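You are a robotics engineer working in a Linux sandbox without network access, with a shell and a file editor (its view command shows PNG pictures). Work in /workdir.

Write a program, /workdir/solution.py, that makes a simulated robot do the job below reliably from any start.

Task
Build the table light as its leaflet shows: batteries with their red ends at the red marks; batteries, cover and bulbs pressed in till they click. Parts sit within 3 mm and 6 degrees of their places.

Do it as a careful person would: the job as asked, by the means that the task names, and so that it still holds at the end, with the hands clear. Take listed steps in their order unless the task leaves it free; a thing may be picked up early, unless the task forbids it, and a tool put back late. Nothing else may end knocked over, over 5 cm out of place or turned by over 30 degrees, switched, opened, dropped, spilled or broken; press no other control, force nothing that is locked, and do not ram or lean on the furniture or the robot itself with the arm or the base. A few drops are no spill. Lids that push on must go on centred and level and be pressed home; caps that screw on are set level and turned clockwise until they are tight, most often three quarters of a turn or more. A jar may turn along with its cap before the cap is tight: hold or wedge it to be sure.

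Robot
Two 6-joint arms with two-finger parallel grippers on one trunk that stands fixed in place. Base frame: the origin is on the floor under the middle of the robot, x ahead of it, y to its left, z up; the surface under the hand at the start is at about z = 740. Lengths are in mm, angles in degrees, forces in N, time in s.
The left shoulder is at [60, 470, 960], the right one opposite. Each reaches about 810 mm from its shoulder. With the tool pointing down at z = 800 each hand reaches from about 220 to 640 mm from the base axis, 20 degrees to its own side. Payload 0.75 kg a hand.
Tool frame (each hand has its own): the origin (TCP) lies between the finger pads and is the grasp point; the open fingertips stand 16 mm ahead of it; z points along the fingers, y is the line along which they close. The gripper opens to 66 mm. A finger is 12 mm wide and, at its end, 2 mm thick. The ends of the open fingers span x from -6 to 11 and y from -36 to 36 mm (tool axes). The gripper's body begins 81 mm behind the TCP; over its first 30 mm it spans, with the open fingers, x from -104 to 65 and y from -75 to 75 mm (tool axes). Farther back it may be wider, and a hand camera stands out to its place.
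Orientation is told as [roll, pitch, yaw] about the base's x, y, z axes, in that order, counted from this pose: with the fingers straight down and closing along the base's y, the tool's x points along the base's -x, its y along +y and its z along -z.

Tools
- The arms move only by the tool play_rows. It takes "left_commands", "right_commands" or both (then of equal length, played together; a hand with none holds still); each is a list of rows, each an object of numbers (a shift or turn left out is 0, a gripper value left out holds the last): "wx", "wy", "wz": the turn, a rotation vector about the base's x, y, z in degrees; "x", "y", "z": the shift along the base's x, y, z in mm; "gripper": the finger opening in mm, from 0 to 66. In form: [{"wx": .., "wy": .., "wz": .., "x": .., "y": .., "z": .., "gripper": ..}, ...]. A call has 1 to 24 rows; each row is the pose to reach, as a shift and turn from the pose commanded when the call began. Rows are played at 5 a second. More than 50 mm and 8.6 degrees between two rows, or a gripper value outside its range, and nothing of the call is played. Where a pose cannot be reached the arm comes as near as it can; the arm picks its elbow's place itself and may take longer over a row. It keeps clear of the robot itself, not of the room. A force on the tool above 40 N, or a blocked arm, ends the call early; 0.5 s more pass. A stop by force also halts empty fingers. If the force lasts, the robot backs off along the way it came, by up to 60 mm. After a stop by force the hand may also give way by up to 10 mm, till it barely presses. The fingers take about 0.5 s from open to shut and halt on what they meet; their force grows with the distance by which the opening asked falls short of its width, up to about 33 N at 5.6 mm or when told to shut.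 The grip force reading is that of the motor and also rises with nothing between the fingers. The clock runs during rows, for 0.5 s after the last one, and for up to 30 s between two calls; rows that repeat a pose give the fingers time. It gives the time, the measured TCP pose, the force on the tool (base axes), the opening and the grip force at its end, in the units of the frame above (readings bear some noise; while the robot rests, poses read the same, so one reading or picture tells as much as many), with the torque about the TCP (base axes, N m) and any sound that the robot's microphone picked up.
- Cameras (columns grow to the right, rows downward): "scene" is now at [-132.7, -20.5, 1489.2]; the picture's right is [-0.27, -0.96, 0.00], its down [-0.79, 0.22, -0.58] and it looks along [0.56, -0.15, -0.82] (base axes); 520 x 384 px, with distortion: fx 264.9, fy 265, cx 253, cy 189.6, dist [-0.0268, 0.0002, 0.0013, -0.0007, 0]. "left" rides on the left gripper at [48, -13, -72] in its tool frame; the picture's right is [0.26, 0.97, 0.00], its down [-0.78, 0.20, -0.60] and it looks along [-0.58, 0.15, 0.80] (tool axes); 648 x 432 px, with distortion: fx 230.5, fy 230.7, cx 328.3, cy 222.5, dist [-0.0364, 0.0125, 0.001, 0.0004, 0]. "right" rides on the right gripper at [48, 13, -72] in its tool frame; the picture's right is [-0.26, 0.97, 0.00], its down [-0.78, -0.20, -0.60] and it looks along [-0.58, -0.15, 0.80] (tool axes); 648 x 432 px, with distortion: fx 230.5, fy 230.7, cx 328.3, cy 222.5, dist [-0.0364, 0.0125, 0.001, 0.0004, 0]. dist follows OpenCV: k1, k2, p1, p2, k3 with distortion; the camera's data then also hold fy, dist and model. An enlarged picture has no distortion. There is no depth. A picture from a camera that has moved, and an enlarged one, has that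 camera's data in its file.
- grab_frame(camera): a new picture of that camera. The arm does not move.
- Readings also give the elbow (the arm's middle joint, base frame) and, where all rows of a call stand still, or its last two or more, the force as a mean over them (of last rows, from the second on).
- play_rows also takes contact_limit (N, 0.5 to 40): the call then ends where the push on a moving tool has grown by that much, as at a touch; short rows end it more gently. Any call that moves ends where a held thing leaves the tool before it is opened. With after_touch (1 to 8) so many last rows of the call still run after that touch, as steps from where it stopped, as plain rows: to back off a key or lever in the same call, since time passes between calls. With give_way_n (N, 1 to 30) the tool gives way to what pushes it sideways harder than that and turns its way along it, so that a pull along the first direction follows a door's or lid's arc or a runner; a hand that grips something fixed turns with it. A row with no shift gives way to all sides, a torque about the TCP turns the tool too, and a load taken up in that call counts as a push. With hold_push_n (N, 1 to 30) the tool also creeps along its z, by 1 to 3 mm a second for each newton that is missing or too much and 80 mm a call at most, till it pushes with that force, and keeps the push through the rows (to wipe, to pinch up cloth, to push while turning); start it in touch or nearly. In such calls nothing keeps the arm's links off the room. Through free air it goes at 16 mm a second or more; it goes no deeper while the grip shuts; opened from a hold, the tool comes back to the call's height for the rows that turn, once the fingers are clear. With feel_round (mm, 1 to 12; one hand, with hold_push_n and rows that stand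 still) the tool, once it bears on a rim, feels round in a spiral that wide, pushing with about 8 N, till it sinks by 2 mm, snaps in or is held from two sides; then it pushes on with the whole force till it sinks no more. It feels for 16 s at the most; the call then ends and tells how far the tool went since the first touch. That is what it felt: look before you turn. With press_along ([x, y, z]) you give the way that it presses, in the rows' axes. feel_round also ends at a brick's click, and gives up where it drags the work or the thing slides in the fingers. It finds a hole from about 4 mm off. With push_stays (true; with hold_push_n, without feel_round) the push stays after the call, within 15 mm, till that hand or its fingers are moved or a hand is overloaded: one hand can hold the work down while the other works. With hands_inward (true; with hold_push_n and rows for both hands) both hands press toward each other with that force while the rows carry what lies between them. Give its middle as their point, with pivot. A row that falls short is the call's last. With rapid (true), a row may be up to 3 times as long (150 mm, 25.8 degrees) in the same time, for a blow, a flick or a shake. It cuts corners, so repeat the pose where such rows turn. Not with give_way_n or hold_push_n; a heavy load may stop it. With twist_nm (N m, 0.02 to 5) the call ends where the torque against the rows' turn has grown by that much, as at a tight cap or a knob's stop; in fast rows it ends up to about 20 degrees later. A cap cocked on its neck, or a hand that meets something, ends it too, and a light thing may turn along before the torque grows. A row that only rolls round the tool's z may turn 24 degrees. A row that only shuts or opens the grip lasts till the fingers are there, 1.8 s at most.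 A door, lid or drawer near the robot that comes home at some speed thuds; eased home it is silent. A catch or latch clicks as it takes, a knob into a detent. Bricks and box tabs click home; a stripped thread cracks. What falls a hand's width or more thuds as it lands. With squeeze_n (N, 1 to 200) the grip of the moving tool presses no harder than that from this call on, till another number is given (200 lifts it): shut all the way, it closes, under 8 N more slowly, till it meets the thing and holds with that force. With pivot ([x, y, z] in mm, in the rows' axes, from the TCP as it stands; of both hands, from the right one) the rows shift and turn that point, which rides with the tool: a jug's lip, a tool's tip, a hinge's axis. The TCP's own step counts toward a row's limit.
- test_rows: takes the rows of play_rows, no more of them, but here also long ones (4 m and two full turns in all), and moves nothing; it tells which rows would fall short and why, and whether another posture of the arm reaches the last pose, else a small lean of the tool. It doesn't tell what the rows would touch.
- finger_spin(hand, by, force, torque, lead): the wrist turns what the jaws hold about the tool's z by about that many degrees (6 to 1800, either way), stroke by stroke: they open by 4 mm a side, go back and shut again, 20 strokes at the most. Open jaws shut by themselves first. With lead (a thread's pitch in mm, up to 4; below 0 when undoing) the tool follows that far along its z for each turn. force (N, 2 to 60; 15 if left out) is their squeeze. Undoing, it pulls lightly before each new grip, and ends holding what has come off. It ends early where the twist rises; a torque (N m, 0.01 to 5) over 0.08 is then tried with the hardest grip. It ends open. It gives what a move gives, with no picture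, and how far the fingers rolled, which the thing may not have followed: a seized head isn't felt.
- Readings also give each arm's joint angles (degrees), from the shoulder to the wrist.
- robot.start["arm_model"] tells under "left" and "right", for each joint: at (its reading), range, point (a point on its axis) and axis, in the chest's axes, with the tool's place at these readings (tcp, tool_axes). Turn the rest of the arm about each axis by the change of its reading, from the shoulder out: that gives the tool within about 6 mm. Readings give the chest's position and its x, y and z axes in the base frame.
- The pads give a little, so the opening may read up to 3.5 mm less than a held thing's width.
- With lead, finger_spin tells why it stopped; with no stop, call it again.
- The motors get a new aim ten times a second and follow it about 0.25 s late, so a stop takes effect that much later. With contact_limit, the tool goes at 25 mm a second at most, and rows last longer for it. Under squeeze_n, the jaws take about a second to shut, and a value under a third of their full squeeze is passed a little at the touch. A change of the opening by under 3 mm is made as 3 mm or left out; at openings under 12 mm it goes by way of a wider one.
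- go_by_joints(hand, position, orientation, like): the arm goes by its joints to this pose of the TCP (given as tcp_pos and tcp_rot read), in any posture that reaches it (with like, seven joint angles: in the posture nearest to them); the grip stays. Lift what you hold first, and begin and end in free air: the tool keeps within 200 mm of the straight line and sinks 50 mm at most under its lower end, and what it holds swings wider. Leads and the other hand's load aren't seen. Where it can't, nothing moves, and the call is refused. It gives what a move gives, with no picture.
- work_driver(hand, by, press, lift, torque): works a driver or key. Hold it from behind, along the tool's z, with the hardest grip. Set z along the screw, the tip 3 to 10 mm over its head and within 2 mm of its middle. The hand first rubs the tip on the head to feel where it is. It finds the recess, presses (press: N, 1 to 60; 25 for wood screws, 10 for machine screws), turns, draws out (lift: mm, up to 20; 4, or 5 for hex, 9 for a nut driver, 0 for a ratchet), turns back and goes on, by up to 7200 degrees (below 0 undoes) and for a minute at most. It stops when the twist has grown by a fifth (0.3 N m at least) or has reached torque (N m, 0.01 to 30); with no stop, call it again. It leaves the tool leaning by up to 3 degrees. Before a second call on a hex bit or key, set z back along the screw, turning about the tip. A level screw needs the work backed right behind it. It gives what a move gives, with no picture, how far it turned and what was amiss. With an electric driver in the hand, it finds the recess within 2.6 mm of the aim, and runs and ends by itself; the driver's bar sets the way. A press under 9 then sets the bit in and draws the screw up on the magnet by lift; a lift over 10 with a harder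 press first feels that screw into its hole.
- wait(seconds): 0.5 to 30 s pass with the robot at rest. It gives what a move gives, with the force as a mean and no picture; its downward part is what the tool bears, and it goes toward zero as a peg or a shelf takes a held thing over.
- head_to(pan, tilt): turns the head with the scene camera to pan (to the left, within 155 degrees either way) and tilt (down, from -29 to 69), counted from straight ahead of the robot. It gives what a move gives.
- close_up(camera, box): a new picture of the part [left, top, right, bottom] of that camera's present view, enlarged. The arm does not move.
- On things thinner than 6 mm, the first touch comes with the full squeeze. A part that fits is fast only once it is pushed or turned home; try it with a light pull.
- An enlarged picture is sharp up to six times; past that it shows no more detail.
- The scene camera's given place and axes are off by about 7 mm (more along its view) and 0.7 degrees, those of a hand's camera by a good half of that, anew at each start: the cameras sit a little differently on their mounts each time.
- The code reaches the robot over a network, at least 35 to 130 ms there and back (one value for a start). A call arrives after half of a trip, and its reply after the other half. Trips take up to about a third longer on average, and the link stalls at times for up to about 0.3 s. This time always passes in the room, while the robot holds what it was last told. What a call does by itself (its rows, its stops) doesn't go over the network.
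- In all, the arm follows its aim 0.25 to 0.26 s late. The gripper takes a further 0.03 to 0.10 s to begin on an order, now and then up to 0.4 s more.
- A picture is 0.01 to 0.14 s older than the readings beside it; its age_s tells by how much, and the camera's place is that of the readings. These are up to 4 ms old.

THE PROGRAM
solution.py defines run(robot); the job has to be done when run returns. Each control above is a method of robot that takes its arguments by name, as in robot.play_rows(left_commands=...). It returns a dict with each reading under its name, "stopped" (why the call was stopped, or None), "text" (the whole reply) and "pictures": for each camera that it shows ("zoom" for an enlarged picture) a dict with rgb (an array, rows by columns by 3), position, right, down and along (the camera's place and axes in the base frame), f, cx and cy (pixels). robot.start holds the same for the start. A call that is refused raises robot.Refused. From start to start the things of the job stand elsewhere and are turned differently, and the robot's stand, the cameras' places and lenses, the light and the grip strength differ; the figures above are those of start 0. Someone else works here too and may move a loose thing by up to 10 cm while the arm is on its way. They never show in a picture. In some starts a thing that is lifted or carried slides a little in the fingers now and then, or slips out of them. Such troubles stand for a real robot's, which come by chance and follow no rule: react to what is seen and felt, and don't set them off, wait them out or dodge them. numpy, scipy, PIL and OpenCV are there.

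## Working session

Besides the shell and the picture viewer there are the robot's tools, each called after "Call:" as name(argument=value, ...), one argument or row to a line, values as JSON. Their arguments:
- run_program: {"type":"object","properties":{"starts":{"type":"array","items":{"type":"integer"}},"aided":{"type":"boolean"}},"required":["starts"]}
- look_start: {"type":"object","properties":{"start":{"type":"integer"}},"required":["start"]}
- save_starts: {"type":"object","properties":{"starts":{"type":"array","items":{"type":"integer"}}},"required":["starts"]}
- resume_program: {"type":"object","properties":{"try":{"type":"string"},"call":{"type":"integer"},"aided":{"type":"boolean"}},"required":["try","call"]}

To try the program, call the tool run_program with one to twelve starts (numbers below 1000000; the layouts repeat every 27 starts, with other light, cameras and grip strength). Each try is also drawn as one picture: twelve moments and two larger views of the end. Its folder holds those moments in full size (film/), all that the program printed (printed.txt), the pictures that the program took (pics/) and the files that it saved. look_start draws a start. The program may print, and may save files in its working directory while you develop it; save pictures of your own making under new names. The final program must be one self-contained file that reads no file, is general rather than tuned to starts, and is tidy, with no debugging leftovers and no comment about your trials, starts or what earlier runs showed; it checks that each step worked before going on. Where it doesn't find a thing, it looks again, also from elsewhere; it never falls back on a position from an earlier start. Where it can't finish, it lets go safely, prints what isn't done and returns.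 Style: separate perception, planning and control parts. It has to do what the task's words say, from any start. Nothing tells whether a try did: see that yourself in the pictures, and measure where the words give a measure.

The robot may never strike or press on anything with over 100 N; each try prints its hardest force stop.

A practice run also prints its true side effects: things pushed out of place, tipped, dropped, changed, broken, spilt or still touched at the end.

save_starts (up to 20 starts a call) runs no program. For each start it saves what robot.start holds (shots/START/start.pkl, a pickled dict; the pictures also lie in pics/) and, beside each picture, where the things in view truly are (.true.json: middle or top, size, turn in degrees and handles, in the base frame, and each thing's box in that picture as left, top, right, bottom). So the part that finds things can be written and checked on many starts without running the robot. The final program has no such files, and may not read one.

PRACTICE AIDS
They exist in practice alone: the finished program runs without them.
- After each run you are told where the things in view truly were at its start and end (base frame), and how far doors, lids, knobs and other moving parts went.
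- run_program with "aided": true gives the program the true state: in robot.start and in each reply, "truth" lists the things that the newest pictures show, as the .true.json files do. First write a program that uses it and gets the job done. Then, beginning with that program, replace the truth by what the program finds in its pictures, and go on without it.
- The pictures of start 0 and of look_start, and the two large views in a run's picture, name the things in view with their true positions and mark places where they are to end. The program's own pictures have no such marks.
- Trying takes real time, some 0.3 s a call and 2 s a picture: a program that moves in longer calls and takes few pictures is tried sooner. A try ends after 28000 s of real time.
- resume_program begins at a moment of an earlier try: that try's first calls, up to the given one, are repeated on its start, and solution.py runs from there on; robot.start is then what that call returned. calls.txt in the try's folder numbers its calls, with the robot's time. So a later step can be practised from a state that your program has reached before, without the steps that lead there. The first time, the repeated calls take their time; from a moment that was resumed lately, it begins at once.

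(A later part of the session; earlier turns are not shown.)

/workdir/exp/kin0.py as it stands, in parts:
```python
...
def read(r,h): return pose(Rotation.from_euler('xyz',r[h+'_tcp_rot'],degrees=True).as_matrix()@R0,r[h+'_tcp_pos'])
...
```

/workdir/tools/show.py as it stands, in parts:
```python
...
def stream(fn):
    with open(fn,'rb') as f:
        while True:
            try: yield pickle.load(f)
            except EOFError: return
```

```bash
cd /workdir; cat src/p_build.py src/i_world.py src/i_gauge.py
```

```text
# ======================================================================================
# Control, part 5: the job
# ======================================================================================

MOST_FUTILE_MOVES = 14  # in a row, without one more seat filled


class Builder:
    """Works through the leaflet's steps."""

    def __init__(self, robot):
        self.crew = Crew(robot)
        self.scout = Scout(self.crew)
        self.steps, self.planner, self.bench = [], None, None

    def prepare(self):
        self.steps = self.scout.survey()
        self.bench = self.scout.bench
        self.planner = Planner(self.crew.arms, self.bench)

    def build(self):
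        """Works on the first step that is not done, and looks the work over as each step ends."""
        least, futile, upset = len(self.bench.seats), 0, False
        while futile < MOST_FUTILE_MOVES:
            seats = next(filter(None, ([seat for seat in step if seat.part is None] for step in self.steps)), None)
            if seats is None:
                return
            checkpoint(self)  #D
            try:
                if upset:
                    self.start_afresh()
                self.work_on(seats)
                if all(seat.part for seat in seats):
                    self.scout.look_over()
                upset = False
            except Trouble as trouble:
                print(trouble)
                note('TROUBLE', why='UPSET ' + str(trouble))  #D
                futile, upset = futile + 3, True
            left = sum(seat.part is None for seat in self.bench.seats)
            least, futile = min(least, left), (futile + 1) * (left >= least)
        raise Trouble("too many attempts")

    def start_afresh(self):
        """Empties the hands and maps the bench anew."""
        for arm in self.crew.arms:
            self.crew.retire(arm, self.bench)
        self.scout.take_stock()

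    def work_on(self, seats):
        """Makes one move toward filling the seats, or recovers from its failure."""
        carry = Carry(self.crew, self.planner, self.choose(seats))
        move = carry.move  #D
        note('MOVE', part=move.part.name, at=move.part.centre.round(), arm=move.arm.hand, cost=move.cost, to=move.spot.T[:3, 3].round(), seat=bool(move.spot.seat))  #D
        try:
            carry.pick()
        except Trouble as trouble:
            if not carry.holding:
                return self.recover(carry, trouble)
        self.deliver(carry)
        self.crew.back_off(carry.arm)

    def choose(self, seats):
        """The next move; where there is none, the bench is looked over and rearranged for one."""
        planner = self.planner
        self.place_base()
        for looks_left in (2, 1, 0):
            move = planner.next_move(seats) or planner.next_move(seats, leeway=2.5)
            if not move and self.move_base(planner.best_drag(1.0, urgent=seats)):
                move = planner.next_move(seats)
            move = move or next(filter(None, map(planner.clearing_move, planner.in_the_way(seats))), None)
            if move:
                return move
            if looks_left:
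                self.scout.take_stock()
                self.place_base()
        raise Trouble(f"no way is found to bring a {seats[0].name} to its place")

    def deliver(self, carry):
        """Puts a held part where it is to go, or else where it can wait."""
        spot, searches, shifted_base = carry.move.spot, 2, False
        for _ in range(10):
            try:
                if shifted_base:
                    self.scout.look_over()
                    if spot.guide not in self.bench.sight_blockers():
                        raise Trouble(f"the {spot.guide.name} is gone")
                return Placing(carry, spot).carry_out()
            except Trouble as trouble:
                if not carry.holding:
                    return self.recover(carry, trouble)
                print(trouble)
                note('TROUBLE', why=str(trouble))  #D
                self.crew.back_off(carry.arm)
                if not isinstance(trouble, Misfit):
                    carry.arm.misses.append(carry.aimed)
                shifted_base = isinstance(trouble, Lost) and spot.seat is not None and searches > 0
                searches -= shifted_base
                if not shifted_base:
                    held = carry.arm, carry.part, carry.grip
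                    spot = (isinstance(trouble, Misfit) and self.planner.seat_for(*held)
                            or self.planner.rest_for(*held, but=spot) or carry.origin)
        raise Trouble(f"{carry.part.name}: it cannot be put down")

    def recover(self, carry, trouble):
        """Frees the empty hand, and finds out what has become of its part."""
        print(trouble)
        note('TROUBLE', why=str(trouble))  #D
        arm = carry.arm
        if arm.load is not None:
            carry.part.T, arm.load = arm.tool @ carry.hold, None
        self.crew.back_off(arm)
        if not isinstance(trouble, Lost):
            arm.misses.append(carry.aimed)
        if isinstance(trouble, Blocked):
            self.scout.look_over()
        else:
            self.scout.seek(carry.part)

    def place_base(self):
        """Draws the base to where the arms can work on it, unless it has been found fit there."""
        for _ in range(4):
            if self.planner.base_is_settled() or not self.move_base(self.planner.best_drag(4.0)):
                return

    def move_base(self, plan):
        """Drags the base by the plan and finds it again; tells whether there was a plan."""
        if plan is None:
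            return False
        arm, grip, path = plan
        try:
            self.drag(arm, grip, path)
        except Trouble as trouble:
            print(trouble)
            note('TROUBLE', why=str(trouble))  #D
            arm.misses.append(path[0] @ grip.T)
            arm.set_opening(grip.width + 10)
            self.crew.back_off(arm)
        self.scout.look_over()
        return True

    def drag(self, arm, grip, path):
        crew, bench, opening = self.crew, self.bench, grip.width + 10
        crew.travel(arm, arm.posture_for(shifted(path[0] @ grip.T, HOVER * UP)), bench.obstacles(), FULL_OPENING)
        view = crew.eyes.from_hand(arm, apply(bench.base.T, bench.base.corners), 0.55)
        seen = gauge_guide(bench.base, view, bench.parts)
        note('dragfrom', view, [Thing('base', bench.base.shape, seen.T)], share=seen.share, d=twist_between(bench.base.T, seen.T), at=flat_place(path[0]), to=flat_place(path[-1]))  #D
        if seen.share < 0.6:
            raise Lost("base: not found where it was")
        sag = take_hold(arm, seen.T @ grip.T, grip, opening)
        level = shifted(path, (seen.T[2, 3] - TABLE_Z) * UP) @ grip.T
        arm.follow(list(arm.posture_for(level[2::2])), speed=18)
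        note('dragged', off=twist_between(level[-1], arm.tool), f=arm.force, w=arm.width)  #D
        arm.relax(sag)
        bench.move_base(arm.tool @ inv(grip.T))
        arm.set_opening(opening)
        arm.glide(shifted(arm.tool, HOVER * UP), 9, sag)

    def finish(self):
        """Lets go of what is still held, clears the hands and tells what is not done."""
        if self.bench:
            for arm in self.crew.arms:
                try:
                    self.crew.retire(arm, self.bench)
                except Trouble as trouble:
                    print(f"The {arm.hand} hand could not be parked: {trouble}")
        open_seats = [seat.name for step in self.steps for seat in step if seat.part is None]
        open_seats += [f"the click of a {seat.name}" for step in self.steps for seat in step if seat.mute]
        if not self.steps or open_seats:
            print("Not done:", ", ".join(open_seats) or "the whole light")
        else:
            print("The light is built.")


def run(robot):
    builder = Builder(robot)
    try:
        builder.prepare()
        builder.build()
    except Exception as fault:
        print("Stopped:", fault)
        import traceback; traceback.print_exc() if not isinstance(fault, Trouble) else None  #D
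    builder.finish()


# ======================================================================================
# The bench as it is known
# ======================================================================================

MOST_REFUSALS = 2  # after so many, a part is left in a seat though it does not click


class Seat:
    """A part's place on the base. Coming down, the part meets its guide at entry mm above it and
    may meet other things from clear mm on; it sits on the base, or on the part in another seat.
    Seats of a higher rank are tried first."""

    def __init__(self, name, shape, T, entry, clear=None, clicks=False, on=None, tolerance=0.45, rank=0):
        self.name, self.shape, self.T, self.clicks, self.on, self.rank = name, shape, T, clicks, on, rank
        self.entry, self.clear, self.tolerance = entry, clear or entry, tolerance
        self.part, self.mute = None, False  # what is in it, and whether that failed to click


def building_steps(colours, lengths):
    """The leaflet's steps in their order, each a list of seats."""
    batteries = [Seat("battery", BATTERY, on_axis(bay - (BATTERY_WITH_NUB / 2, 0, 0), (1, 0, 0)), 9.0, clicks=True)
                 for bay in BAYS]
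    cover = Seat("cover", COVER, pose(p=(0, HOLDER_Y, BOARD_TOP)), 12.0, clear=17.0, clicks=True)
    stems = [Seat("stem", STEMS[length], pose(p=hole - PEG * UP), PEG) for hole, length in zip(HOLES, lengths)]
    tops = [shifted(stem.T, stem.shape.length * UP) for stem in stems]
    bulbs = [Seat("bulb", BULB, shifted(top, -PIN * UP), PIN, clicks=True, on=stem, rank=stem.shape.length)
             for top, stem in zip(tops, stems)]
    shades = [Seat(colour + " shade", SHADES[colour], shifted(top, (1 - DISH_BELOW_TOP) * UP), 6.0,
                   clear=DISH_BELOW_TOP + BULB.length - PIN, on=stem, tolerance=0.9)
              for colour, top, stem in zip(colours, tops, stems)]
    return [batteries, [cover], stems, bulbs, shades]


class Bench:
    """What is known to be where."""

    def __init__(self, base, tray, mat, leaflet):
        self.base, self.tray, self.mat, self.leaflet = base, tray, mat, leaflet
        self.parts, self.clutter, self.seats = [], [], []

    @property
    def loose(self):
        return [part for part in self.parts if all(seat.part is not part for seat in self.seats)]

    @property
    def riders(self):
        return [part for part in self.parts if part not in self.loose]

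    def free_seats(self, part):
        return [seat for seat in self.seats if seat.part is None and seat.shape is part.shape]

    def seats_for(self, part):
        """The free seats in which the part is to be tried next."""
        turns = {seat: (part.refusals[seat.rank], -seat.rank) for seat in self.free_seats(part)}
        return [seat for seat in turns if turns[seat] == min(turns.values())]

    def has_choice(self, part, seat):
        """Whether a seat of another rank is free in which the part has not been tried."""
        return any(other.rank != seat.rank and not part.refusals[other.rank] for other in self.free_seats(part))

    def rule_out(self, part, seat):
        """Puts the seat, and all of its rank or a lower one, last for the part."""
        for other in self.free_seats(part):
            if other.rank <= seat.rank:
                part.refusals[other.rank] = MOST_REFUSALS

    def move_base(self, T):
        self.base.T = flat_pose(*flat_place(T))
        for seat in self.seats:
            if seat.part:
                seat.part.T = self.base.T @ seat.T

    def move_mat(self, mat, T):
        """Moves a mat, and with it the parts that lie on it."""
        for part in self.loose:
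            if mat.distance(np.r_[part.centre[:2], TABLE_Z + MAT_TOP / 2][None])[0] <= 0:
                part.T = T @ inv(mat.T) @ part.T
        mat.T = T

    def seat(self, part, seat):
        seat.part, part.T = part, self.base.T @ seat.T
        if seat.name == "cover":
            self.base.shape = COVERED_BASE
            self.parts = self.loose

    def forget(self, part):
        self.parts = [other for other in self.parts if other is not part]
        for seat in self.seats:
            if seat.part is part:
                seat.part = None

    def settle(self, part, eye=None):
        """Sets a part that is seen just over or under what it rests on onto that. Where it was seen
        from an eye, half of the gap is blamed on the range; gives the rest."""
        corners = apply(part.T, part.corners)
        over = (corners[:, 2] - self.floor(corners)).min()
        over = over / 2 if abs(over) < 5 else 0.0
        sight = UP if eye is None else unit(eye - part.centre)
        part.T = shifted(part.T, -over * (UP + sight / max(sight[2], 0.6)))
        return over

    def missing(self):
        """How many parts of each kind are needed and not known."""
        names = [seat.name for seat in self.seats if seat.part is None]
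        loose = [part.name for part in self.loose]
        return {name: names.count(name) - loose.count(name) for name in names
                if names.count(name) > loose.count(name)}

    def needs(self, shape):
        """Whether more seats wait for parts of the shape than such parts are known."""
        return (sum(seat.part is None and seat.shape is shape for seat in self.seats)
                > sum(part.shape is shape for part in self.loose))

    def holds(self, point):
        """Whether a part could have got to that point."""
        return self.mat.centre[1] - 260 < point[1] < self.tray.centre[1] + 320 and on_bench(point)

    def sight_blockers(self, but=None):
        return [thing for thing in (self.base, self.tray, *self.parts) if thing is not but]

    def obstacles(self, but=None):
        return [TABLE, TRUNK, self.mat, self.leaflet, *self.clutter, *self.sight_blockers(but)]

    def floor(self, points):
        """The height of the table, or of the mat, rack or base on it, at each point."""
        height = np.zeros(points.shape[:-1])
        for thing in (self.mat, self.tray, self.base):
            local = apply(inv(thing.T), points)[..., :2]
            for xs, ys, zs in thing.shape.bounds:
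                over = np.all((local > (xs[0], ys[0])) & (local < (xs[1], ys[1])), axis=-1)
                height = np.maximum(height, over * zs[1])
        return TABLE_Z + height

    def swatches(self):
        """Points all over the bench, and the colours that they have when they are bare."""
        lo, hi = self.mat.centre - 170, self.tray.centre + 170
        points = np.array([(x, y, 0.0) for x in np.arange(lo[0], hi[0], 12) for y in np.arange(lo[1], hi[1], 12)])
        points[:, 2] = self.floor(points)
        known = {0: PAINTS["wood"][0], MAT_TOP: PAINTS["mat"][0], BOARD_TOP: PAINTS["walnut"][0]}
        colours = np.array([known.get(z - TABLE_Z, (1.05, 0.87, 0.62)) for z in points[:, 2]])
        return points, colours


# ======================================================================================
# Perception, part 6: measuring a known thing from close by
# ======================================================================================

GRIP_PLAY = spread(2.5, 0.5, 2.5, 3, 9, 2)  # how a part may sit between the pads, in the tool's axes


def likeness_of(part, view, bench):
    """How well a part's colours show in the view where it is believed to be; 1 is usual."""
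    if part.name not in KINDS:
        return 1.0
    kind = KINDS[part.name]
    stencil = next(stencil for stencil in kind.stencils if stencil.shape is part.shape)
    painting = Painting(view, *bench.swatches(), (bench.tray, bench.base, bench.leaflet))
    for other in bench.parts:
        if other is not part and view.depth(other.centre) < view.depth(part.centre):
            painting.blank(other)
    return stencil.likeness([painting], part.T[None, :3, 3], part.T[None, :3, 2])[0] / kind.usual


def gauge_loose(part, view, bench):
    """Sets a loose part's pose by a close view, and tells whether it is there."""
    others, before = bench.sight_blockers(but=part), part.T
    fit = track(part, [view], others, spread(4, 4, 2, 6, 6, 6))
    part.T = fit.T
    if part.name in KINDS:
        fit = refit(part, [view], others, spread(2, 2, 1.5, 5, 5, 5))
        part.T = fit.T
    likeness = likeness_of(part, view, bench)
    note('loose', view, [part], others, share=fit.share, n=fit.count, like=likeness)  #D
    shown = fit.share > 0.45 and likeness * fit.share > 0.3 or fit.count > 70 and fit.share > 0.6
    if fit.count > 15 and (shown or part.credit >= FOUND_AGAIN and fit.share > 0.35):
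        return True
    part.T = before
    return False


def likelier_stem(stem, view, bench):
    """A stem of another length that fits the view clearly better than this lying one, or None."""
    def merit(rival):
        fit = align(rival, [view], bench.sight_blockers(but=stem), spread(1, 1, 1, 2, 2, 2), 1.5)
        return fit.count * (2 * fit.share - 1) + 15 * (rival.shape is stem.shape)

    best = max((Thing("stem", shape, stem.T @ pose(p=(stem.shape.length - length) * UP))
                for length, shape in STEMS.items()), key=merit)
    return None if best.shape is stem.shape else best


def gauge_held(part, view, tool, others, play=GRIP_PLAY):
    """The fit of a part that is believed to sit between the pads of the tool."""
    pads = apply(tool, (PAD_X, 0, 10))
    J = lever(pads, part.centre) @ block_diag(tool[:3, :3], tool[:3, :3])
    doubt, best = J @ play @ J.T, None
    for swing in (0, -14, 14, -30, 30):
        start = twist_pose(np.r_[0, 0, 0, swing * tool[:3, 1]], pads) @ part.T
        for reach in (3.0, 7.0):
            fit = align(part, [view], others, doubt, reach, start)
            best = fit if best is None or fit.share > best.share + 0.03 else best
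            if best.share > 0.78:
                return best
    return best


def gauge_guide(guide, view, others):
    """The fit of the thing that a part is to go on or into."""
    sway = 1.5 if guide.name == "stem" else 0.6
    doubt = spread(4, 4, 2.5, sway, sway, 2)
    fits = [align(guide, [view], others, 1.5 * doubt, 1.5, rough.T)
            for rough in (align(guide, [view], others, doubt, 4.0), track(guide, [view], others, doubt))]
    return max(fits, key=lambda fit: fit.share * min(fit.count, 40))


def gauge_seated(part, view, bench):
    """The fit of a part that may be in its seat, in a view in which the base has been found."""
    return align(part, [view], bench.sight_blockers(but=part), spread(1.5, 1.5, 1.5, 1, 1, 1), 3.0)


def like(shape, T, near):
    """Of the poses in which a part looks as it does at T, the one closest to near."""
    if isinstance(shape, Turned):
        return pose(rot(turn_between(near[:3, 2], T[:3, 2])) @ near[:3, :3], T[:3, 3])
    return T if T[:3, 0] @ near[:3, 0] > 0 else T @ pose(about(2, 180.0))
```

```bash
cd /workdir; for s in 58 50 42 47 28 32 34 35 36 67 71 30; do echo "== $s"; cat runs/032_start$s/printed.txt | cut -c1-200 | head -40; done
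```

```text
== 58
the left arm stopped: stopped in row 8 (left hand): the held thing left the tool; the commanded pose is now the measured one
bulb: no click here, so it is tried elsewhere
the left arm stopped: stopped in row 2 (left hand): the held thing left the tool; the commanded pose is now the measured one
bulb: no click here, so it is tried elsewhere
stem: not found where it was
bulb: it does not come down here, so it is tried elsewhere
the left arm stopped: stopped in row 1 (left hand): the held thing left the tool; the commanded pose is now the measured one
stem: not found where it was
A stem has left its place.
the grip missed
stem: not found where it was
A stem has left its place.
stem: not found where it was
the grip missed
the right arm stopped: stopped in row 4 (right hand): the force on the tool passed its limit at 42 N (the readings are from after the stop); the commanded pose is now the measured one
bulb: not found where it was
A stem has left its place.
A stem has left its place.
stem: not found where it was
too many troubles
== 50
bulb: no click here, so it is tried elsewhere
bulb: no click here, so it is tried elsewhere
bulb: no click here, so it is tried elsewhere
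the fingers met something on the way down
the fingers met something on the way down
the fingers met something on the way down
the grip missed
bulb: not found where it was
the left arm stopped: stopped in row 3 (left hand): the held thing left the tool; the commanded pose is now the measured one
stem: not found where it was
A stem has left its place.
the stem is gone
no way is found to bring a stem to its place
stem: not found where it was
A stem has left its place.
the stem is gone
bulb: it did not stay where it was put
the fingers met something on the way down
too many troubles
== 42
bulb: no click here, so it is tried elsewhere
bulb: no click here, so it is tried elsewhere
bulb: no click here, so it is tried elsewhere
purple shade: it sits askew
A stem has left its place.
no way is found to bring a stem to its place
no way is found to bring a stem to its place
no way is found to bring a stem to its place
no way is found to bring a stem to its place
Stopped: too many attempts
Not done: stem, yellow shade, green shade, purple shade
== 47
Stopped: the base, the mats or the leaflet cannot be made out
Not done: the whole light
== 28
bulb: no click here, so it is tried elsewhere
the left arm stopped: stopped in row 2 (left hand): the held thing left the tool; the commanded pose is now the measured one
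the left arm stopped: stopped in row 3 (left hand): the held thing left the tool; the commanded pose is now the measured one
bulb: no click here, so it is tried elsewhere
the right arm stopped: stopped in row 3 (right hand): the held thing left the tool; the commanded pose is now the measured one
bulb: no click here, so it is tried elsewhere
the grip missed
the left arm stopped: stopped in row 1 (left hand): the held thing left the tool; the commanded pose is now the measured one
the right arm stopped: stopped in row 3 (right hand): the held thing left the tool; the commanded pose is now the measured one
the right arm stopped: stopped in row 3 (right hand): the held thing left the tool; the commanded pose is now the measured one
bulb: no click here, so it is tried elsewhere
the fingers met something on the way down
the fingers met something on the way down
the fingers met something on the way down
the fingers met something on the way down
the fingers met something on the way down
The light is built.
== 32
the left arm stopped: stopped in row 3 (left hand): the held thing left the tool; the commanded pose is now the measured one
bulb: no click here, so it is tried elsewhere
the left arm stopped: stopped in row 2 (left hand): the held thing left the tool; the commanded pose is now the measured one
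bulb: no click here, so it is tried elsewhere
The light is built.
== 34
the left arm stopped: stopped in row 7 (left hand): the held thing left the tool; the commanded pose is now the measured one
stem: not found where it was
base: not found where it was
bulb: no click here, so it is tried elsewhere
bulb: no click here, so it is tried elsewhere
stem: not found where it was
stem: not found where it was
The light is built.
== 35
bulb: no click here, so it is tried elsewhere
the left arm stopped: stopped in row 3 (left hand): the held thing left the tool; the commanded pose is now the measured one
bulb: no click here, so it is tried elsewhere
stem: not found where it was
A stem has left its place.
stem: not found where it was
stem: not found where it was
bulb: not found where it was
bulb: no click here, so it is tried elsewhere
the fingers met something on the way down
The light is built.
== 36
bulb: no click here, so it is tried elsewhere
bulb: no click here, so it is tried elsewhere
bulb: no click here, so it is tried elsewhere
bulb: no click here, so it is tried elsewhere
the fingers met something on the way down
the fingers met something on the way down
the fingers met something on the way down
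The light is built.
== 67
the grip missed
stem: not found where it was
stem: not found where it was
bulb: no click here, so it is tried elsewhere
The light is built.
== 71
bulb: no click here, so it is tried elsewhere
bulb: no click here, so it is tried elsewhere
bulb: no click here, so it is tried elsewhere
the fingers met something on the way down
The light is built.
== 30
bulb: no click here, so it is tried elsewhere
bulb: out of reach where it is
the fingers met something on the way down
bulb: it does not go in
The light is built.
```

```bash
cd /workdir; cat src/i_find.py; cat tools/show.py tools/lg.sh tools/det2.py
```

```text
# ======================================================================================
# Perception, part 5: finding the things
# ======================================================================================

ROW_SLOPE = 0.2  # how the row of lights sinks toward the right in the leaflet's drawing
FOUND_AGAIN, SURE, TRUSTED, LIKELY = 2.0, 0.65, 0.47, 0.28  # grades of a part's credit
ON_TABLE = spread(15, 15, 10, 1.0, 1.0, 4)


class Blob:
    """A patch of a picture, laid out on the level plane at height z."""

    def __init__(self, view, outline, z):
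        flat = view.at_height(outline, z)[:, :2].astype(np.float32)
        (x, y), sides, turn = cv2.minAreaRect(flat)
        self.centre, self.area = np.array([x, y, z]), cv2.contourArea(flat)
        self.length, self.width = max(sides), min(sides)
        self.yaw = turn if sides[0] >= sides[1] else turn + 90
        self.outline, self.pixel = outline, outline.mean(axis=0)


def blobs(view, mask, z):
    outlines, family = cv2.findContours(mask.astype(np.uint8), cv2.RETR_CCOMP, cv2.CHAIN_APPROX_NONE)
    found = [Blob(view, outline[:, 0].astype(float), z) for i, outline in enumerate(outlines)
             if len(outline) > 10 and family[0, i, 3] < 0]
    return [blob for blob in found if on_bench(blob.centre)]


def on_bench(point):
    return 150 < point[0] < 800 and abs(point[1]) < 720


def tidy_mask(mask, close, erase):
    """The mask with gaps of so many pixels closed, and then specks of so many erased."""
    mask = mask.astype(np.uint8)
    for operation, size in ((cv2.MORPH_CLOSE, close), (cv2.MORPH_OPEN, erase)):
        size = 2 * int(size / 2) + 1
        mask = cv2.morphologyEx(mask, operation, cv2.getStructuringElement(cv2.MORPH_ELLIPSE, (size, size)))
    return mask


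def on_table(view, T):
    """The level pose on the table that the view shows where it shows T."""
    return flat_pose(*view.at_height(view.project(T[:3, 3]), TABLE_Z)[:2], flat_place(T)[2])


def best_fit(view, name, shape, poses, radius, keep=3, lean=np.eye(4)):
    """The thing on the table that fits the view best, from a number of rough poses, with its fit."""
    thing = Thing(name, shape, np.eye(4))
    slid = sorted((slide_pose(view, thing, T @ lean, (), radius, 4.0) for T in poses), key=lambda s: -s[0])
    fits = []
    for _, T in slid[:keep]:
        thing.T = on_table(view, T) @ lean
        fits.append(track(thing, [view], (), ON_TABLE))
    fit = max(fits, key=lambda fit: fit.share * min(fit.count, 100), default=None)
    if fit is None or fit.share < 0.55:
        return None, None
    thing.T = flat_pose(*flat_place(fit.T)) @ lean
    return thing, fit


def find_base(view, shape):
    """The base, from the black battery holder on it."""
    grey = view.blurred().max(axis=2)
    bench = [(x, y, TABLE_Z) for x in range(320, 600, 20) for y in range(-300, 300, 20)]
    level = np.median(sample(grey, view.project(bench)[None]))
    holders = [blob for share in (0.3, 0.42)
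               for blob in blobs(view, tidy_mask(grey < share * level, 7, 5), TABLE_Z + 37)
               if 85 < blob.length < 150 and blob.width < 50]
    poses = [flat_pose(*blob.centre[:2], blob.yaw + turn) @ pose(p=(0, -HOLDER_Y, 0))
             for blob in holders for turn in (0, 180)]
    return best_fit(view, "base", shape, poses, 16)


def refind_base(view, shape, T):
    """The fit of the base near the pose T where it was, else anywhere; None if it does not show."""
    x, y, yaw = flat_place(T)
    searches = [lambda: best_fit(view, "base", shape, [flat_pose(x, y, yaw + turn) for turn in (0, -7, 7)], 30, 2),
                lambda: find_base(view, shape),
                lambda: best_fit(view, "base", shape, [flat_pose(x + dx, y + dy, yaw + turn) for dx in (-50, 50)
                                                       for dy in (-50, 50) for turn in (-18, -9, 0, 9, 18)], 70)]
    fits = []
    for search in searches:
        fits += filter(None, search()[1:])
        if any(fit.share > 0.7 for fit in fits):
            break
    return max(fits, key=lambda fit: fit.share, default=None)


def refind_mat(view, mat):
    """The fit of a mat round where it was; None if it does not show."""
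    x, y, yaw = flat_place(mat.T)
    return best_fit(view, mat.name, mat.shape, [flat_pose(x, y, yaw + turn) for turn in (0, -8, 8)], 110, 1)[1]


def find_mat(view, name, shape, ys):
    poses = [flat_pose(x, y, 0) for x in range(370, 620, 60) for y in ys]
    return best_fit(view, name, shape, poses, 45, keep=4)


def find_leaflet(view):
    poses = [flat_pose(x, y, yaw) for x in range(600, 830, 70) for y in range(-300, 260, 60) for yaw in (-5, 5)]
    return best_fit(view, "leaflet", LEAFLET, poses, 50, keep=4, lean=LEAFLET_LEAN)


def read_leaflet(view, leaflet):
    """The shades' colours and the stems' lengths along the base's x, from the leaflet's picture of
    the finished light; None if that does not show."""
    across, up = np.meshgrid(np.arange(0, -105, -0.5), np.arange(10, 135, 0.5))
    points = apply(leaflet.T, np.stack([0 * up, across, up], axis=-1).reshape(-1, 3))
    paper = points[::97]
    painting = Painting(view, paper, np.full(paper.shape, 0.9), [leaflet])
    likely, found = PAINT_TABLE[painting.codes_at(points)].reshape(*up.shape, -1), []
    for colour in SHADES:
        count, _, sizes, middles = cv2.connectedComponentsWithStats(
            tidy_mask(likely[..., PAINT[colour]] > 0.5, 5, 9))
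        if count < 2:
            return None
        found.append((*middles[1 + sizes[1:, cv2.CC_STAT_AREA].argmax()] / 2, colour))
    along, height, colours = zip(*sorted(found))
    if np.abs(np.diff(along) / np.mean(np.diff(along)) - 1).max() > 0.35:
        return None
    ranks = np.argsort(np.argsort(np.array(height) + ROW_SLOPE * np.array(along)))
    return colours, [KIT_STEMS[rank] for rank in ranks]


def find_fingers(views, said_mount):
    """The fit of a hand's open fingers, in its tool frame with the camera where it is said to be."""
    own = [View(view.rgb, view.f, view.centre, said_mount) for view in views]
    jaws = Thing("jaws", JAWS, np.eye(4))
    J = lever(said_mount[:3, 3], jaws.centre) @ block_diag(said_mount[:3, :3], said_mount[:3, :3])
    doubt = J @ spread(3.5, 3.5, 6, 0.4, 0.4, 0.4) @ J.T
    starts = [slide_pose(view, jaws, pose(p=depth * said_mount[:3, 2]), (), 10, 0.8)
              for view in own for depth in range(-15, 16, 3)]
    starts.sort(key=lambda start: -start[0])
    return max((align(jaws, own, (), doubt, 2.0, start) for _, start in starts[:5]), key=lambda fit: fit.share)


def on_axis(origin, axis):
    """A pose at the origin whose z is the axis."""
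    return pose(rot(turn_between(UP, axis)), origin)


def directions(count):
    """So many directions, spread evenly; the first is straight up."""
    z, turn = np.linspace(1, -1, count), 2.39996 * np.arange(count)
    return np.c_[np.sqrt(1 - z * z) * np.cos(turn), np.sqrt(1 - z * z) * np.sin(turn), z]


def heap(blob):
    """A stand-in for an unknown thing, as wide as its patch and narrowing upward."""
    half, height = np.array([blob.length, blob.width]) / 2, min(0.45 * blob.width, 80)
    steps = [((-k * half[0], k * half[0]), (-k * half[1], k * half[1]), (0, h * height))
             for k, h in ((0.8, 0.35), (0.6, 1.0))]
    return Thing("clutter", Blocks([], plain=steps), flat_pose(*blob.centre[:2], blob.yaw), berth=-6.0)


class Kind:
    """A kind of turned part: a stencil for each of its sizes; the patches that give one away, as
    (paint, least and most area, distance from the part's top); the tilts at which it comes to
    rest; and the likeness that it usually has."""

    def __init__(self, name, shapes, paints, clues, rests, usual, hollow=0.0):
        self.name, self.clues, self.rests, self.usual = name, clues, np.array(rests, float), usual
        self.stencils = [Stencil(shape, paints, hollow) for shape in shapes]

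    def rested(self, axes):
        """The axes, tipped to the nearest tilt at which the part rests."""
        tilt = np.radians(self.rests[np.abs(angle_between(axes, UP)[:, None] - self.rests).argmin(axis=1)])
        return np.c_[unit(axes[:, :2]) * np.sin(tilt)[:, None], np.cos(tilt)]


KINDS = {kind.name: kind for kind in [
    Kind("battery", [BATTERY], ["blue", "red"], [("red", 50, 330, 7), ("blue", 120, 800, 32)], [90], 0.85),
    Kind("bulb", [BULB], [None, "collar", "glass"], [("collar", 25, 220, 26), ("glass", 90, 420, 12)],
         [0, 86], 0.75),
    Kind("stem", STEMS.values(), ["yellow"] * 3 + ["black"] * 2,
         [("black", 150, 1200, 9), ("yellow", 300, 2400, 35)], [0, 72, 79], 0.65),
    *[Kind(colour + " shade", [shape], [colour], [(colour, 400, 3200, 20)], [0, 90], 0.8, hollow=17.0)
      for colour, shape in SHADES.items()]]}


def refit(part, views, others, doubt):
    """The best fit of a part's edges, begun where it is believed to be or with it at rest there."""
    axis = KINDS[part.name].rested(part.T[None, :3, 2])[0]
    at_rest = twist_pose(np.r_[0, 0, 0, turn_between(part.T[:3, 2], axis)], part.centre) @ part.T
    return max((align(part, views, others, doubt, 4.0, start) for start in (at_rest, part.T)),
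               key=lambda fit: fit.share)


class Search:
    """Looks for loose parts in a set of views."""

    def __init__(self, bench, views):
        self.bench, self.chance = bench, np.random.default_rng(0)
        scenery = (bench.tray, bench.base, bench.leaflet)
        self.paintings = [Painting(view, *bench.swatches(), scenery) for view in views]
        for painting in self.paintings:
            painting.blank(bench.base, bench.base.shape.solids[1:])
            for part in bench.parts:
                painting.blank(part)

    def find(self, kind, wanted):
        """Adds up to so many parts of the kind to the bench, and gives them."""
        found, doubtful = [], []
        for view, pixel, below_top in self._clues(kind):
            if len(found) == wanted:
                break
            part = self._best_at(kind, view, pixel, below_top)
            if part is not None and self._is_new(part):
                (found if part.credit > SURE else doubtful).append(part)
                if part.credit > SURE:
                    self._keep(part)
        for part in sorted(doubtful, key=lambda part: -part.credit):
            if len(found) < wanted and part.credit > LIKELY and self._is_new(part):
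                found.append(self._keep(part))
        self.rejected = [part for part in doubtful if self._is_new(part)]  #D
        return found

    def find_cover(self):
        views, fits = [painting.view for painting in self.paintings], []
        for painting in self.paintings:
            for blob in blobs(painting.view, tidy_mask(painting.share("black", "collar") > 0.5, 7, 7), TABLE_Z + 20):
                if 95 < blob.length < 170 and 22 < blob.width < 70 and not any(fit.share > 0.75 for fit in fits):
                    cover = Thing("cover", COVER, flat_pose(*blob.centre[:2], blob.yaw, self.bench.floor(blob.centre)))
                    fits.append(align(cover, views, self.bench.sight_blockers(), spread(8, 8, 4, 3, 3, 6), 9.0))
        fit = max(fits, key=lambda fit: fit.share * min(fit.count, 100), default=None)
        if fit is None or fit.share < 0.5:
            return []
        return [self._keep(Thing("cover", COVER, fit.T))]

    def find_clutter(self):
        """Adds a heap for each big thing on the bench that the first view shows and the kit lacks."""
        painting, bench = self.paintings[0], self.bench
        foreign = painting.share("mat", "black", "red", "green", "purple", "blue") > 0.5
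        foreign = foreign.astype(np.uint8)
        for thing in (bench.tray, bench.mat):
            outline = painting.view.project(apply(thing.T, thing.shape.solids[0].corners * [1.02, 1.03, 1]))
            cv2.fillConvexPoly(foreign, cv2.convexHull(outline.astype(np.int32)), 0)
        x, y = bench.tray.centre[:2]
        zone = [(x + dx, side, TABLE_Z) for dx in (-150, 230) for side in (bench.mat.centre[1], y + 410)]
        cv2.fillConvexPoly(foreign, cv2.convexHull(
            painting.view.project(apply(bench.leaflet.T, bench.leaflet.corners)).astype(np.int32)), 0)
        foreign &= cv2.fillConvexPoly(0 * foreign, cv2.convexHull(painting.view.project(zone).astype(np.int32)), 1)
        for blob in blobs(painting.view, tidy_mask(foreign, 9, 21), TABLE_Z + 15):
            if blob.area > 3800:
                bench.clutter.append(heap(blob))

    def _is_new(self, part):
        """Whether the part takes room that no known thing takes."""
        axis = apply(part.T, np.linspace(0.2, 0.8, 5)[:, None] * part.shape.length * UP)
        return self.bench.holds(part.centre) and all(other.distance(axis).min() > 2 for other in self.bench.parts)

    def _keep(self, part):
        for painting in self.paintings:
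            painting.blank(part)
        self.bench.parts.append(part)
        return part

    def _clues(self, kind):
        for paint, least, most, below_top in kind.clues:
            for painting in self.paintings:
                view = painting.view
                for blob in blobs(view, tidy_mask(painting.share(paint) > 0.5, 5, 3), TABLE_Z + 20):
                    area = cv2.contourArea(blob.outline.astype(np.float32)) / view.scale(blob.centre) ** 2
                    u, v = blob.outline.astype(int).T
                    if least < area < most and np.mean(painting.codes[v, u] == UNSEEN) < 0.6:
                        yield view, blob.pixel, below_top

    def _afloat(self, shape, tops, axes):
        """How far the part would be above what is under it, and above the table."""
        z, r = np.array([spot for profile, _ in shape.pieces for spot in profile], float).T
        spots = tops[:, None] + (z[:, None] - shape.length) * axes[:, None]
        lowest = spots[..., 2] - r * np.sqrt(np.maximum(1 - axes[:, 2:] ** 2, 0))
        floor = np.minimum(self.bench.floor(spots), np.where(axes[:, 2:] > 0.9, TABLE_Z + MAT_TOP, np.inf))
        return (lowest - floor).min(axis=1), lowest.min(axis=1) - TABLE_Z

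    def _score(self, kind, stencil, paintings, tops, axes):
        """The likeness, lowered where the part would lean, float or lie within the table or a rack."""
        over_floor, over_table = self._afloat(stencil.shape, tops, axes)
        amiss = np.clip(over_floor - 2, 0, 20) / 40 + np.maximum(-over_table - 2, 0) / 15
        amiss += np.clip(-over_floor - 8, 0, 12) / 15
        amiss += 0.07 * np.minimum(angle_between(axes, kind.rested(axes)) / 6, 1)
        return stencil.likeness(paintings, tops - stencil.shape.length * axes, axes) / (1 + amiss)

    def _best_at(self, kind, view, pixel, below_top):
        """The part of that kind that best explains a patch at the pixel, with the credit that its
        colours and its edges give it."""
        heights = np.arange(TABLE_Z + 5, TABLE_Z + 45 + kind.stencils[-1].shape.length - below_top, 6)
        anchors = np.array([view.at_height(pixel, z) for z in heights])
        paintings = [painting for painting in self.paintings if painting.view.shows(anchors).any()]
        ways = directions(110)[:55 + 55 * ("shade" not in kind.name)]
        axes = np.repeat(ways, len(anchors), axis=0)
        tops = np.tile(anchors, (len(ways), 1)) + below_top * axes
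        score = kind.stencils[0].likeness(paintings, tops - kind.stencils[0].shape.length * axes, axes)
        best = (score - 0.0005 * tops[:, 2]).argmax()
        if score[best] < 0.25:
            return None
        climbs = [self._climb(kind, stencil, paintings, tops[best], axes[best]) for stencil in kind.stencils]
        favour = {part: 1.0 if self.bench.needs(part.shape) else 0.8 for _, part in climbs}
        parts, least = [], 0.9 * max(score * favour[part] for score, part in climbs)
        for score, part in climbs:
            views = [painting.view for painting in paintings if painting.view.shows(part.centre).any()]
            if score > 0.3 and score * favour[part] > least and views:
                fit = refit(part, views, self.bench.sight_blockers(), spread(3, 3, 3, 7, 7, 7))
                part.T, part.credit = fit.T, min(score / kind.usual, 1) ** 1.5 * fit.share
                part.dbg=(round(score/kind.usual,2),round(fit.share,2))  #D
                parts.append(part)
        return max(parts, key=lambda part: part.credit * favour[part], default=None)

    def _climb(self, kind, stencil, paintings, top, axis):
        """Betters a pose by trying others round it; half of them are put at rest."""
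        length = stencil.shape.length
        for size in (5.0, 4.0, 3.0, 2.0, 1.3, 0.8):
            steps = size * np.vstack([np.zeros(6), self.chance.normal(size=(119, 6)) * 0.7])
            axes = unit(length * axis + steps[:, :3] - 1.5 * steps[:, 3:])
            tops = top + steps[:, :3]
            rested = kind.rested(axes[60:])
            tops[60:] += min(length, 40) / 2 * (rested - axes[60:])
            axes[60:] = rested
            tops[90:, 2] -= self._afloat(stencil.shape, tops[90:], axes[90:])[0]
            score = self._score(kind, stencil, paintings, tops, axes)
            top, axis = tops[score.argmax()], axes[score.argmax()]
        return score.max(), Thing(kind.name, stencil.shape, on_axis(top - length * axis, axis))
"""show.py RUN n1 n2 ...: overlays of noted views -> v/a.png"""
exec(open('/workdir/tools/lib.py').read())
def unpack(fn):
    class U(pickle.Unpickler):
        def persistent_load(s,k): return None if k.startswith('_N') else eval(k,globals())
    return U(open(fn,'rb')).load()
def rundir(r): return (_g.glob(f"/workdir/runs/{r}")+_g.glob(f"/workdir/runs/{r}".replace("_","_start"))+_g.glob(f"/workdir/runs/{r}*"))[0]
def noted(r,n): return unpack(_g.glob(f'{rundir(r)}/dbg/{int(n):04d}_*.pkl')[0])
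if __name__=='__main__':
    ims=[]; r=sys.argv[1]; W=int(os.environ.get('W',500))
    for n in sys.argv[2:]:
        if '_' in n: r=n; continue
        D=noted(r,n); v=D['view']; v.rgb=np.clip((v.rgb/255.)**.75*265,0,255).astype(np.uint8)
        im=draw(v,[] if os.environ.get('RAW') else [visible_edges(v,t.shape,t.T,[o for o in D['others'] if o.name!=t.name or t.name=='stem' and np.linalg.norm(o.centre-t.centre)>15]) for t in D['things']],W/v.size[0]); cv2.putText(im,n,(3,14),0,.5,(0,0,255),1); ims.append(im)
    sheet(ims,min(len(ims),max(1,1500//W)))
def stream(fn):
    with open(fn,'rb') as f:
        while True:
            try: yield pickle.load(f)
            except EOFError: return
#!/bin/bash
# lg.sh RUN_START from to [extra excluded tags]
grep -vE " (${4:-held|guide|close|tour|fingers|loose}) " /workdir/runs/${1/_/_start}/log.txt | awk -v a=$2 -v b=$3 '$2~/^c[0-9]/ && $1>=a && $1<=b' | sed -E 's/ q=\[.*//; s/ click=0//' | cut -c1-${C:-150}
"""det2.py BATCH STARTS: redo the survey's search on a run's first checkpoint and compare with the truth"""
exec(open('/workdir/tools/show.py').read().replace("__name__=='__main__'","False"))
def truth(s):
    T=[]
    for f in _g.glob(f'/workdir/shots/{s%27}/pics/*.true.json'):
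        J=json.load(open(f)); J=J if isinstance(J,list) else J.get('things',J)
        for t in J:
            t=dict(t,centre=np.array(t.get('centre') or t.get('middle')))
            if not any(u['name']==t['name'] and np.linalg.norm(u['centre']-t['centre'])<8 for u in T): T.append(t)
    return T
def first(r):
    st=sorted(_g.glob(rundir(r)+'/dbg/state*'),key=lambda f:int(f.split('_')[-1][:-4])); return unpack(st[0])
if __name__=='__main__':
  for r in sys.argv[1:]:
    s=int(r.split('_')[1]); b=first(r); B=b.bench; old=list(B.parts); B.parts=[]; t0=time.time()
    b.scout._search(rounds=0); TT=truth(s); out=[]
    off=np.median([min((t['centre']-p.centre for t in TT),key=np.linalg.norm) for p in B.parts],axis=0)
    for p in B.parts:
        t=min(TT,key=lambda t:np.linalg.norm(t['centre']-p.centre-off)); e=np.linalg.norm(t['centre']-p.centre-off)
        o=min(np.linalg.norm(q.centre-p.centre) for q in old)
        if e>8 and ('batt' not in p.name) or p.credit<.5 or o>4: out.append(f"{p.name[:6]}{getattr(p.shape,'length',0):.0f}{p.centre.round()} cr{p.credit:.2f} e{e:.0f} old{o:.0f}")
    print(r,len(B.parts),B.missing(),f'{time.time()-t0:.0f}s off',off.round(),out,flush=True)
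```

```bash
cd /workdir; cat runs/032_start47/log.txt | cut -c1-200; ls runs/032_start47 runs/032_start47/dbg runs/032_start47/pics; cat runs/032_start47/calls.txt | head -30; cat src/g_eyes.py
```

```text
1 c13 7s wide 
2 c24 12s wide 
3 c35 16s wide 
runs/032_start47:
calls.txt
dbg
film
film.png
log.txt
pics
printed.txt
solution.py

runs/032_start47/dbg:
0001_wide.pkl
0002_wide.pkl
0003_wide.pkl
calls.pkl

runs/032_start47/pics:
000_left.json
000_left.png
000_right.json
000_right.png
000_scene.json
000_scene.png
005_scene.json
005_scene.png
006_zoom.json
006_zoom.png
007_zoom.json
007_zoom.png
008_zoom.json
008_zoom.png
009_zoom.json
009_zoom.png
010_zoom.json
010_zoom.png
011_zoom.json
011_zoom.png
012_zoom.json
012_zoom.png
013_zoom.json
013_zoom.png
014_zoom.json
014_zoom.png
016_scene.json
016_scene.png
017_zoom.json
017_zoom.png
018_zoom.json
018_zoom.png
019_zoom.json
019_zoom.png
020_zoom.json
020_zoom.png
021_zoom.json
021_zoom.png
022_zoom.json
022_zoom.png
023_zoom.json
023_zoom.png
024_zoom.json
024_zoom.png
025_zoom.json
025_zoom.png
027_scene.json
027_scene.png
028_zoom.json
028_zoom.png
029_zoom.json
029_zoom.png
030_zoom.json
030_zoom.png
031_zoom.json
031_zoom.png
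032_zoom.json
032_zoom.png
033_zoom.json
033_zoom.png
034_zoom.json
034_zoom.png
035_zoom.json
035_zoom.png
036_zoom.json
036_zoom.png
1 2.6 s go_by_joints
2 5.4 s go_by_joints
3 6.7 s head_to
4 6.8 s grab_frame
5 6.9 s close_up
6 7.0 s close_up
7 7.2 s close_up
8 7.3 s close_up
9 7.5 s close_up
10 7.6 s close_up
11 7.7 s close_up
12 7.9 s close_up
13 9.1 s close_up
14 11.5 s head_to
15 11.6 s grab_frame
16 11.8 s close_up
17 11.9 s close_up
18 12.0 s close_up
19 12.2 s close_up
20 12.3 s close_up
21 12.5 s close_up
22 12.6 s close_up
23 12.8 s close_up
24 14.0 s close_up
25 16.3 s head_to
26 16.4 s grab_frame
27 16.6 s close_up
28 16.7 s close_up
29 16.8 s close_up
30 17.0 s close_up


# ======================================================================================
# Perception, part 3: taking pictures
# ======================================================================================

OVERVIEW_FOCAL = 1300.0
# The bench as rows of (x range, y range, height), for the scene camera to cover.
OVERVIEW_ROWS = [((170, 420), (-580, 540), 750), ((420, 760), (-640, 560), 750)]


def said_pose(picture):
    U, _, V = np.linalg.svd(np.c_[picture["right"], picture["down"], picture["along"]])
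    return pose(U @ V, picture["position"])


def pixel_of(lens, slopes):
    """Where rays (x/z, y/z) fall in a camera's plain picture."""
    k = np.r_[lens.get("dist", np.zeros(5))]
    r2 = (slopes ** 2).sum(axis=-1, keepdims=True)
    return lens["f"] * slopes * (1 + k[0] * r2 + k[1] * r2 ** 2) + (lens["cx"], lens["cy"])


def slopes_to(T, points):
    local = apply(inv(T), points)
    return local[..., :2] / np.maximum(local[..., 2:], 10.0)


class Eyes:
    """Turns the cameras' pictures into calibrated views."""

    def __init__(self, robot, calibration):
        self.robot, self.calibration = robot, calibration
        self.lens = robot.start["pictures"]

    def _close_up(self, camera, middle, width):
        """An enlargement of so many pixels' width round the middle."""
        size = np.array(self.lens[camera]["rgb"].shape[1::-1])
        box = np.round(size * np.clip(width / size[0], 1 / 6, 1.0)).astype(int)
        corner = np.clip(np.round(middle - box / 2), 0, size - box).astype(int)
        reply = self.robot.close_up(camera=camera, box=[*corner.tolist(), *(corner + box).tolist()])
        return reply["pictures"]["zoom"]

    def _close_up_of(self, camera, T, points, least):
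        lens = self.lens[camera]
        size = np.array(lens["rgb"].shape[1::-1])
        pixels = np.clip(pixel_of(lens, np.clip(slopes_to(T, points), -2, 2)), 0, size)
        lo, hi = pixels.min(axis=0), pixels.max(axis=0)
        return self._close_up(camera, (lo + hi) / 2, max(((hi - lo) / size).max(), least) * size[0])

    def _view(self, picture, source=None, blinds=()):
        source = source or ("scene", None, said_pose(picture))
        return View(picture["rgb"], picture["f"], (picture["cx"], picture["cy"]),
                    self.calibration.camera(source), blinds, source)

    def from_hand(self, arm, points, least=0.3):
        """A view from the hand that just holds the points, and at least that share of the field."""
        picture = self._close_up_of(arm.hand, arm.tool @ arm.mount, points, least)
        source = (arm.hand, arm.q, forward(arm.hand, arm.q) @ arm.said_mount)
        note('~drift', hand=arm.hand, d=twist_between(source[2], said_pose(picture)))  #D
        return self._view(picture, source, finger_blinds(arm.mount, arm.width))

    def from_head(self, points):
        T = self.calibration.camera(("scene", None, said_pose(self.whole)))
        return self._view(self._close_up_of("scene", T, points, 0.0))

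    def aim_head(self, pan, tilt):
        self.robot.head_to(pan=pan, tilt=tilt)
        self.whole = self.robot.grab_frame(camera="scene")["pictures"]["scene"]

    def overview(self):
        """The whole bench, stitched from enlargements of the scene camera's picture."""
        width = self.whole["rgb"].shape[1] * self.whole["f"] / OVERVIEW_FOCAL
        tiles = []
        for xs, ys, z in OVERVIEW_ROWS:
            corners = [(x, y, z) for x in xs for y in ys]
            pixels = pixel_of(self.whole, slopes_to(said_pose(self.whole), corners))
            lo, hi = pixels.min(axis=0), pixels.max(axis=0)
            count = int(np.ceil((hi[0] - lo[0]) / (0.93 * width)))
            for u in np.linspace(lo[0] + width / 2, hi[0] - width / 2, count):
                tiles.append(self._close_up("scene", np.array([u, (lo[1] + hi[1]) / 2]), width))
        return self._view(stitch(tiles, self.whole))


def stitch(tiles, whole):
    """One picture from enlargements of the whole one, each brought to the whole one's colours."""
    spans = [(np.array([[0, 0], tile["rgb"].shape[1::-1]]) - (tile["cx"], tile["cy"])) / tile["f"]
             for tile in tiles]
    lo, hi = np.min(spans, axis=(0, 1)), np.max(spans, axis=(0, 1))
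    size, centre = tuple(((hi - lo) * OVERVIEW_FOCAL).astype(int).tolist()), -lo * OVERVIEW_FOCAL
    rgb = np.zeros((size[1], size[0], 3), np.uint8)
    for tile, span in zip(tiles, spans):
        (u0, v0), (u1, v1) = np.maximum(np.round(pixel_of(whole, span)), 0).astype(int)
        gain = whole["rgb"][v0:v1, u0:u1].mean(axis=(0, 1)) / tile["rgb"].mean(axis=(0, 1))
        k = OVERVIEW_FOCAL / tile["f"]
        M = np.c_[k * np.eye(2), centre - k * np.array([tile["cx"], tile["cy"]])]
        inside = cv2.warpAffine(np.full(tile["rgb"].shape[:2], 255, np.uint8), M, size) == 255
        rgb[inside] = cv2.warpAffine(np.clip(tile["rgb"] * gain, 0, 255), M, size)[inside]
    return dict(tiles[0], rgb=rgb, f=OVERVIEW_FOCAL, cx=centre[0], cy=centre[1])
```

```bash
cd /workdir; W=750 python3 tools/show.py 032_47 1 3; cat > /tmp/t47.py <<'E'
exec(open('/workdir/tools/show.py').read().replace("__name__=='__main__'","False"))
for n,c,a,r in stream('/workdir/runs/032_start47/dbg/calls.pkl'):
    if n in (4,5,13): print(n,c,a,{k:(v if k!='pictures' else list(v)) for k,v in r.items() if k not in('text','truth')}); 
    if n==4: print([ (t['name'],t.get('centre') or t.get('middle'),t.get('turn')) for t in r.get('truth',[]) if any(k in t['name'] for k in('leaf','base','mat','tray','sheet'))])
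E
python3 /tmp/t47.py | cut -c1-900
```

```text
4 grab_frame {'camera': 'scene'} {'stopped': None, 'taken': ''}
[('table light base', [463.0, 24.0, 761.0], None)]
5 close_up {'camera': 'scene', 'box': [55, 193, 169, 277]} {'stopped': None, '4.46 times; it has an f, cx and cy of its own': ''}
13 close_up {'camera': 'scene', 'box': [140, 18, 370, 188]} {'stopped': None, '2.22 times; it has an f, cx and cy of its own': ''}
```

View /workdir/runs/032_start47/pics/005_scene.png

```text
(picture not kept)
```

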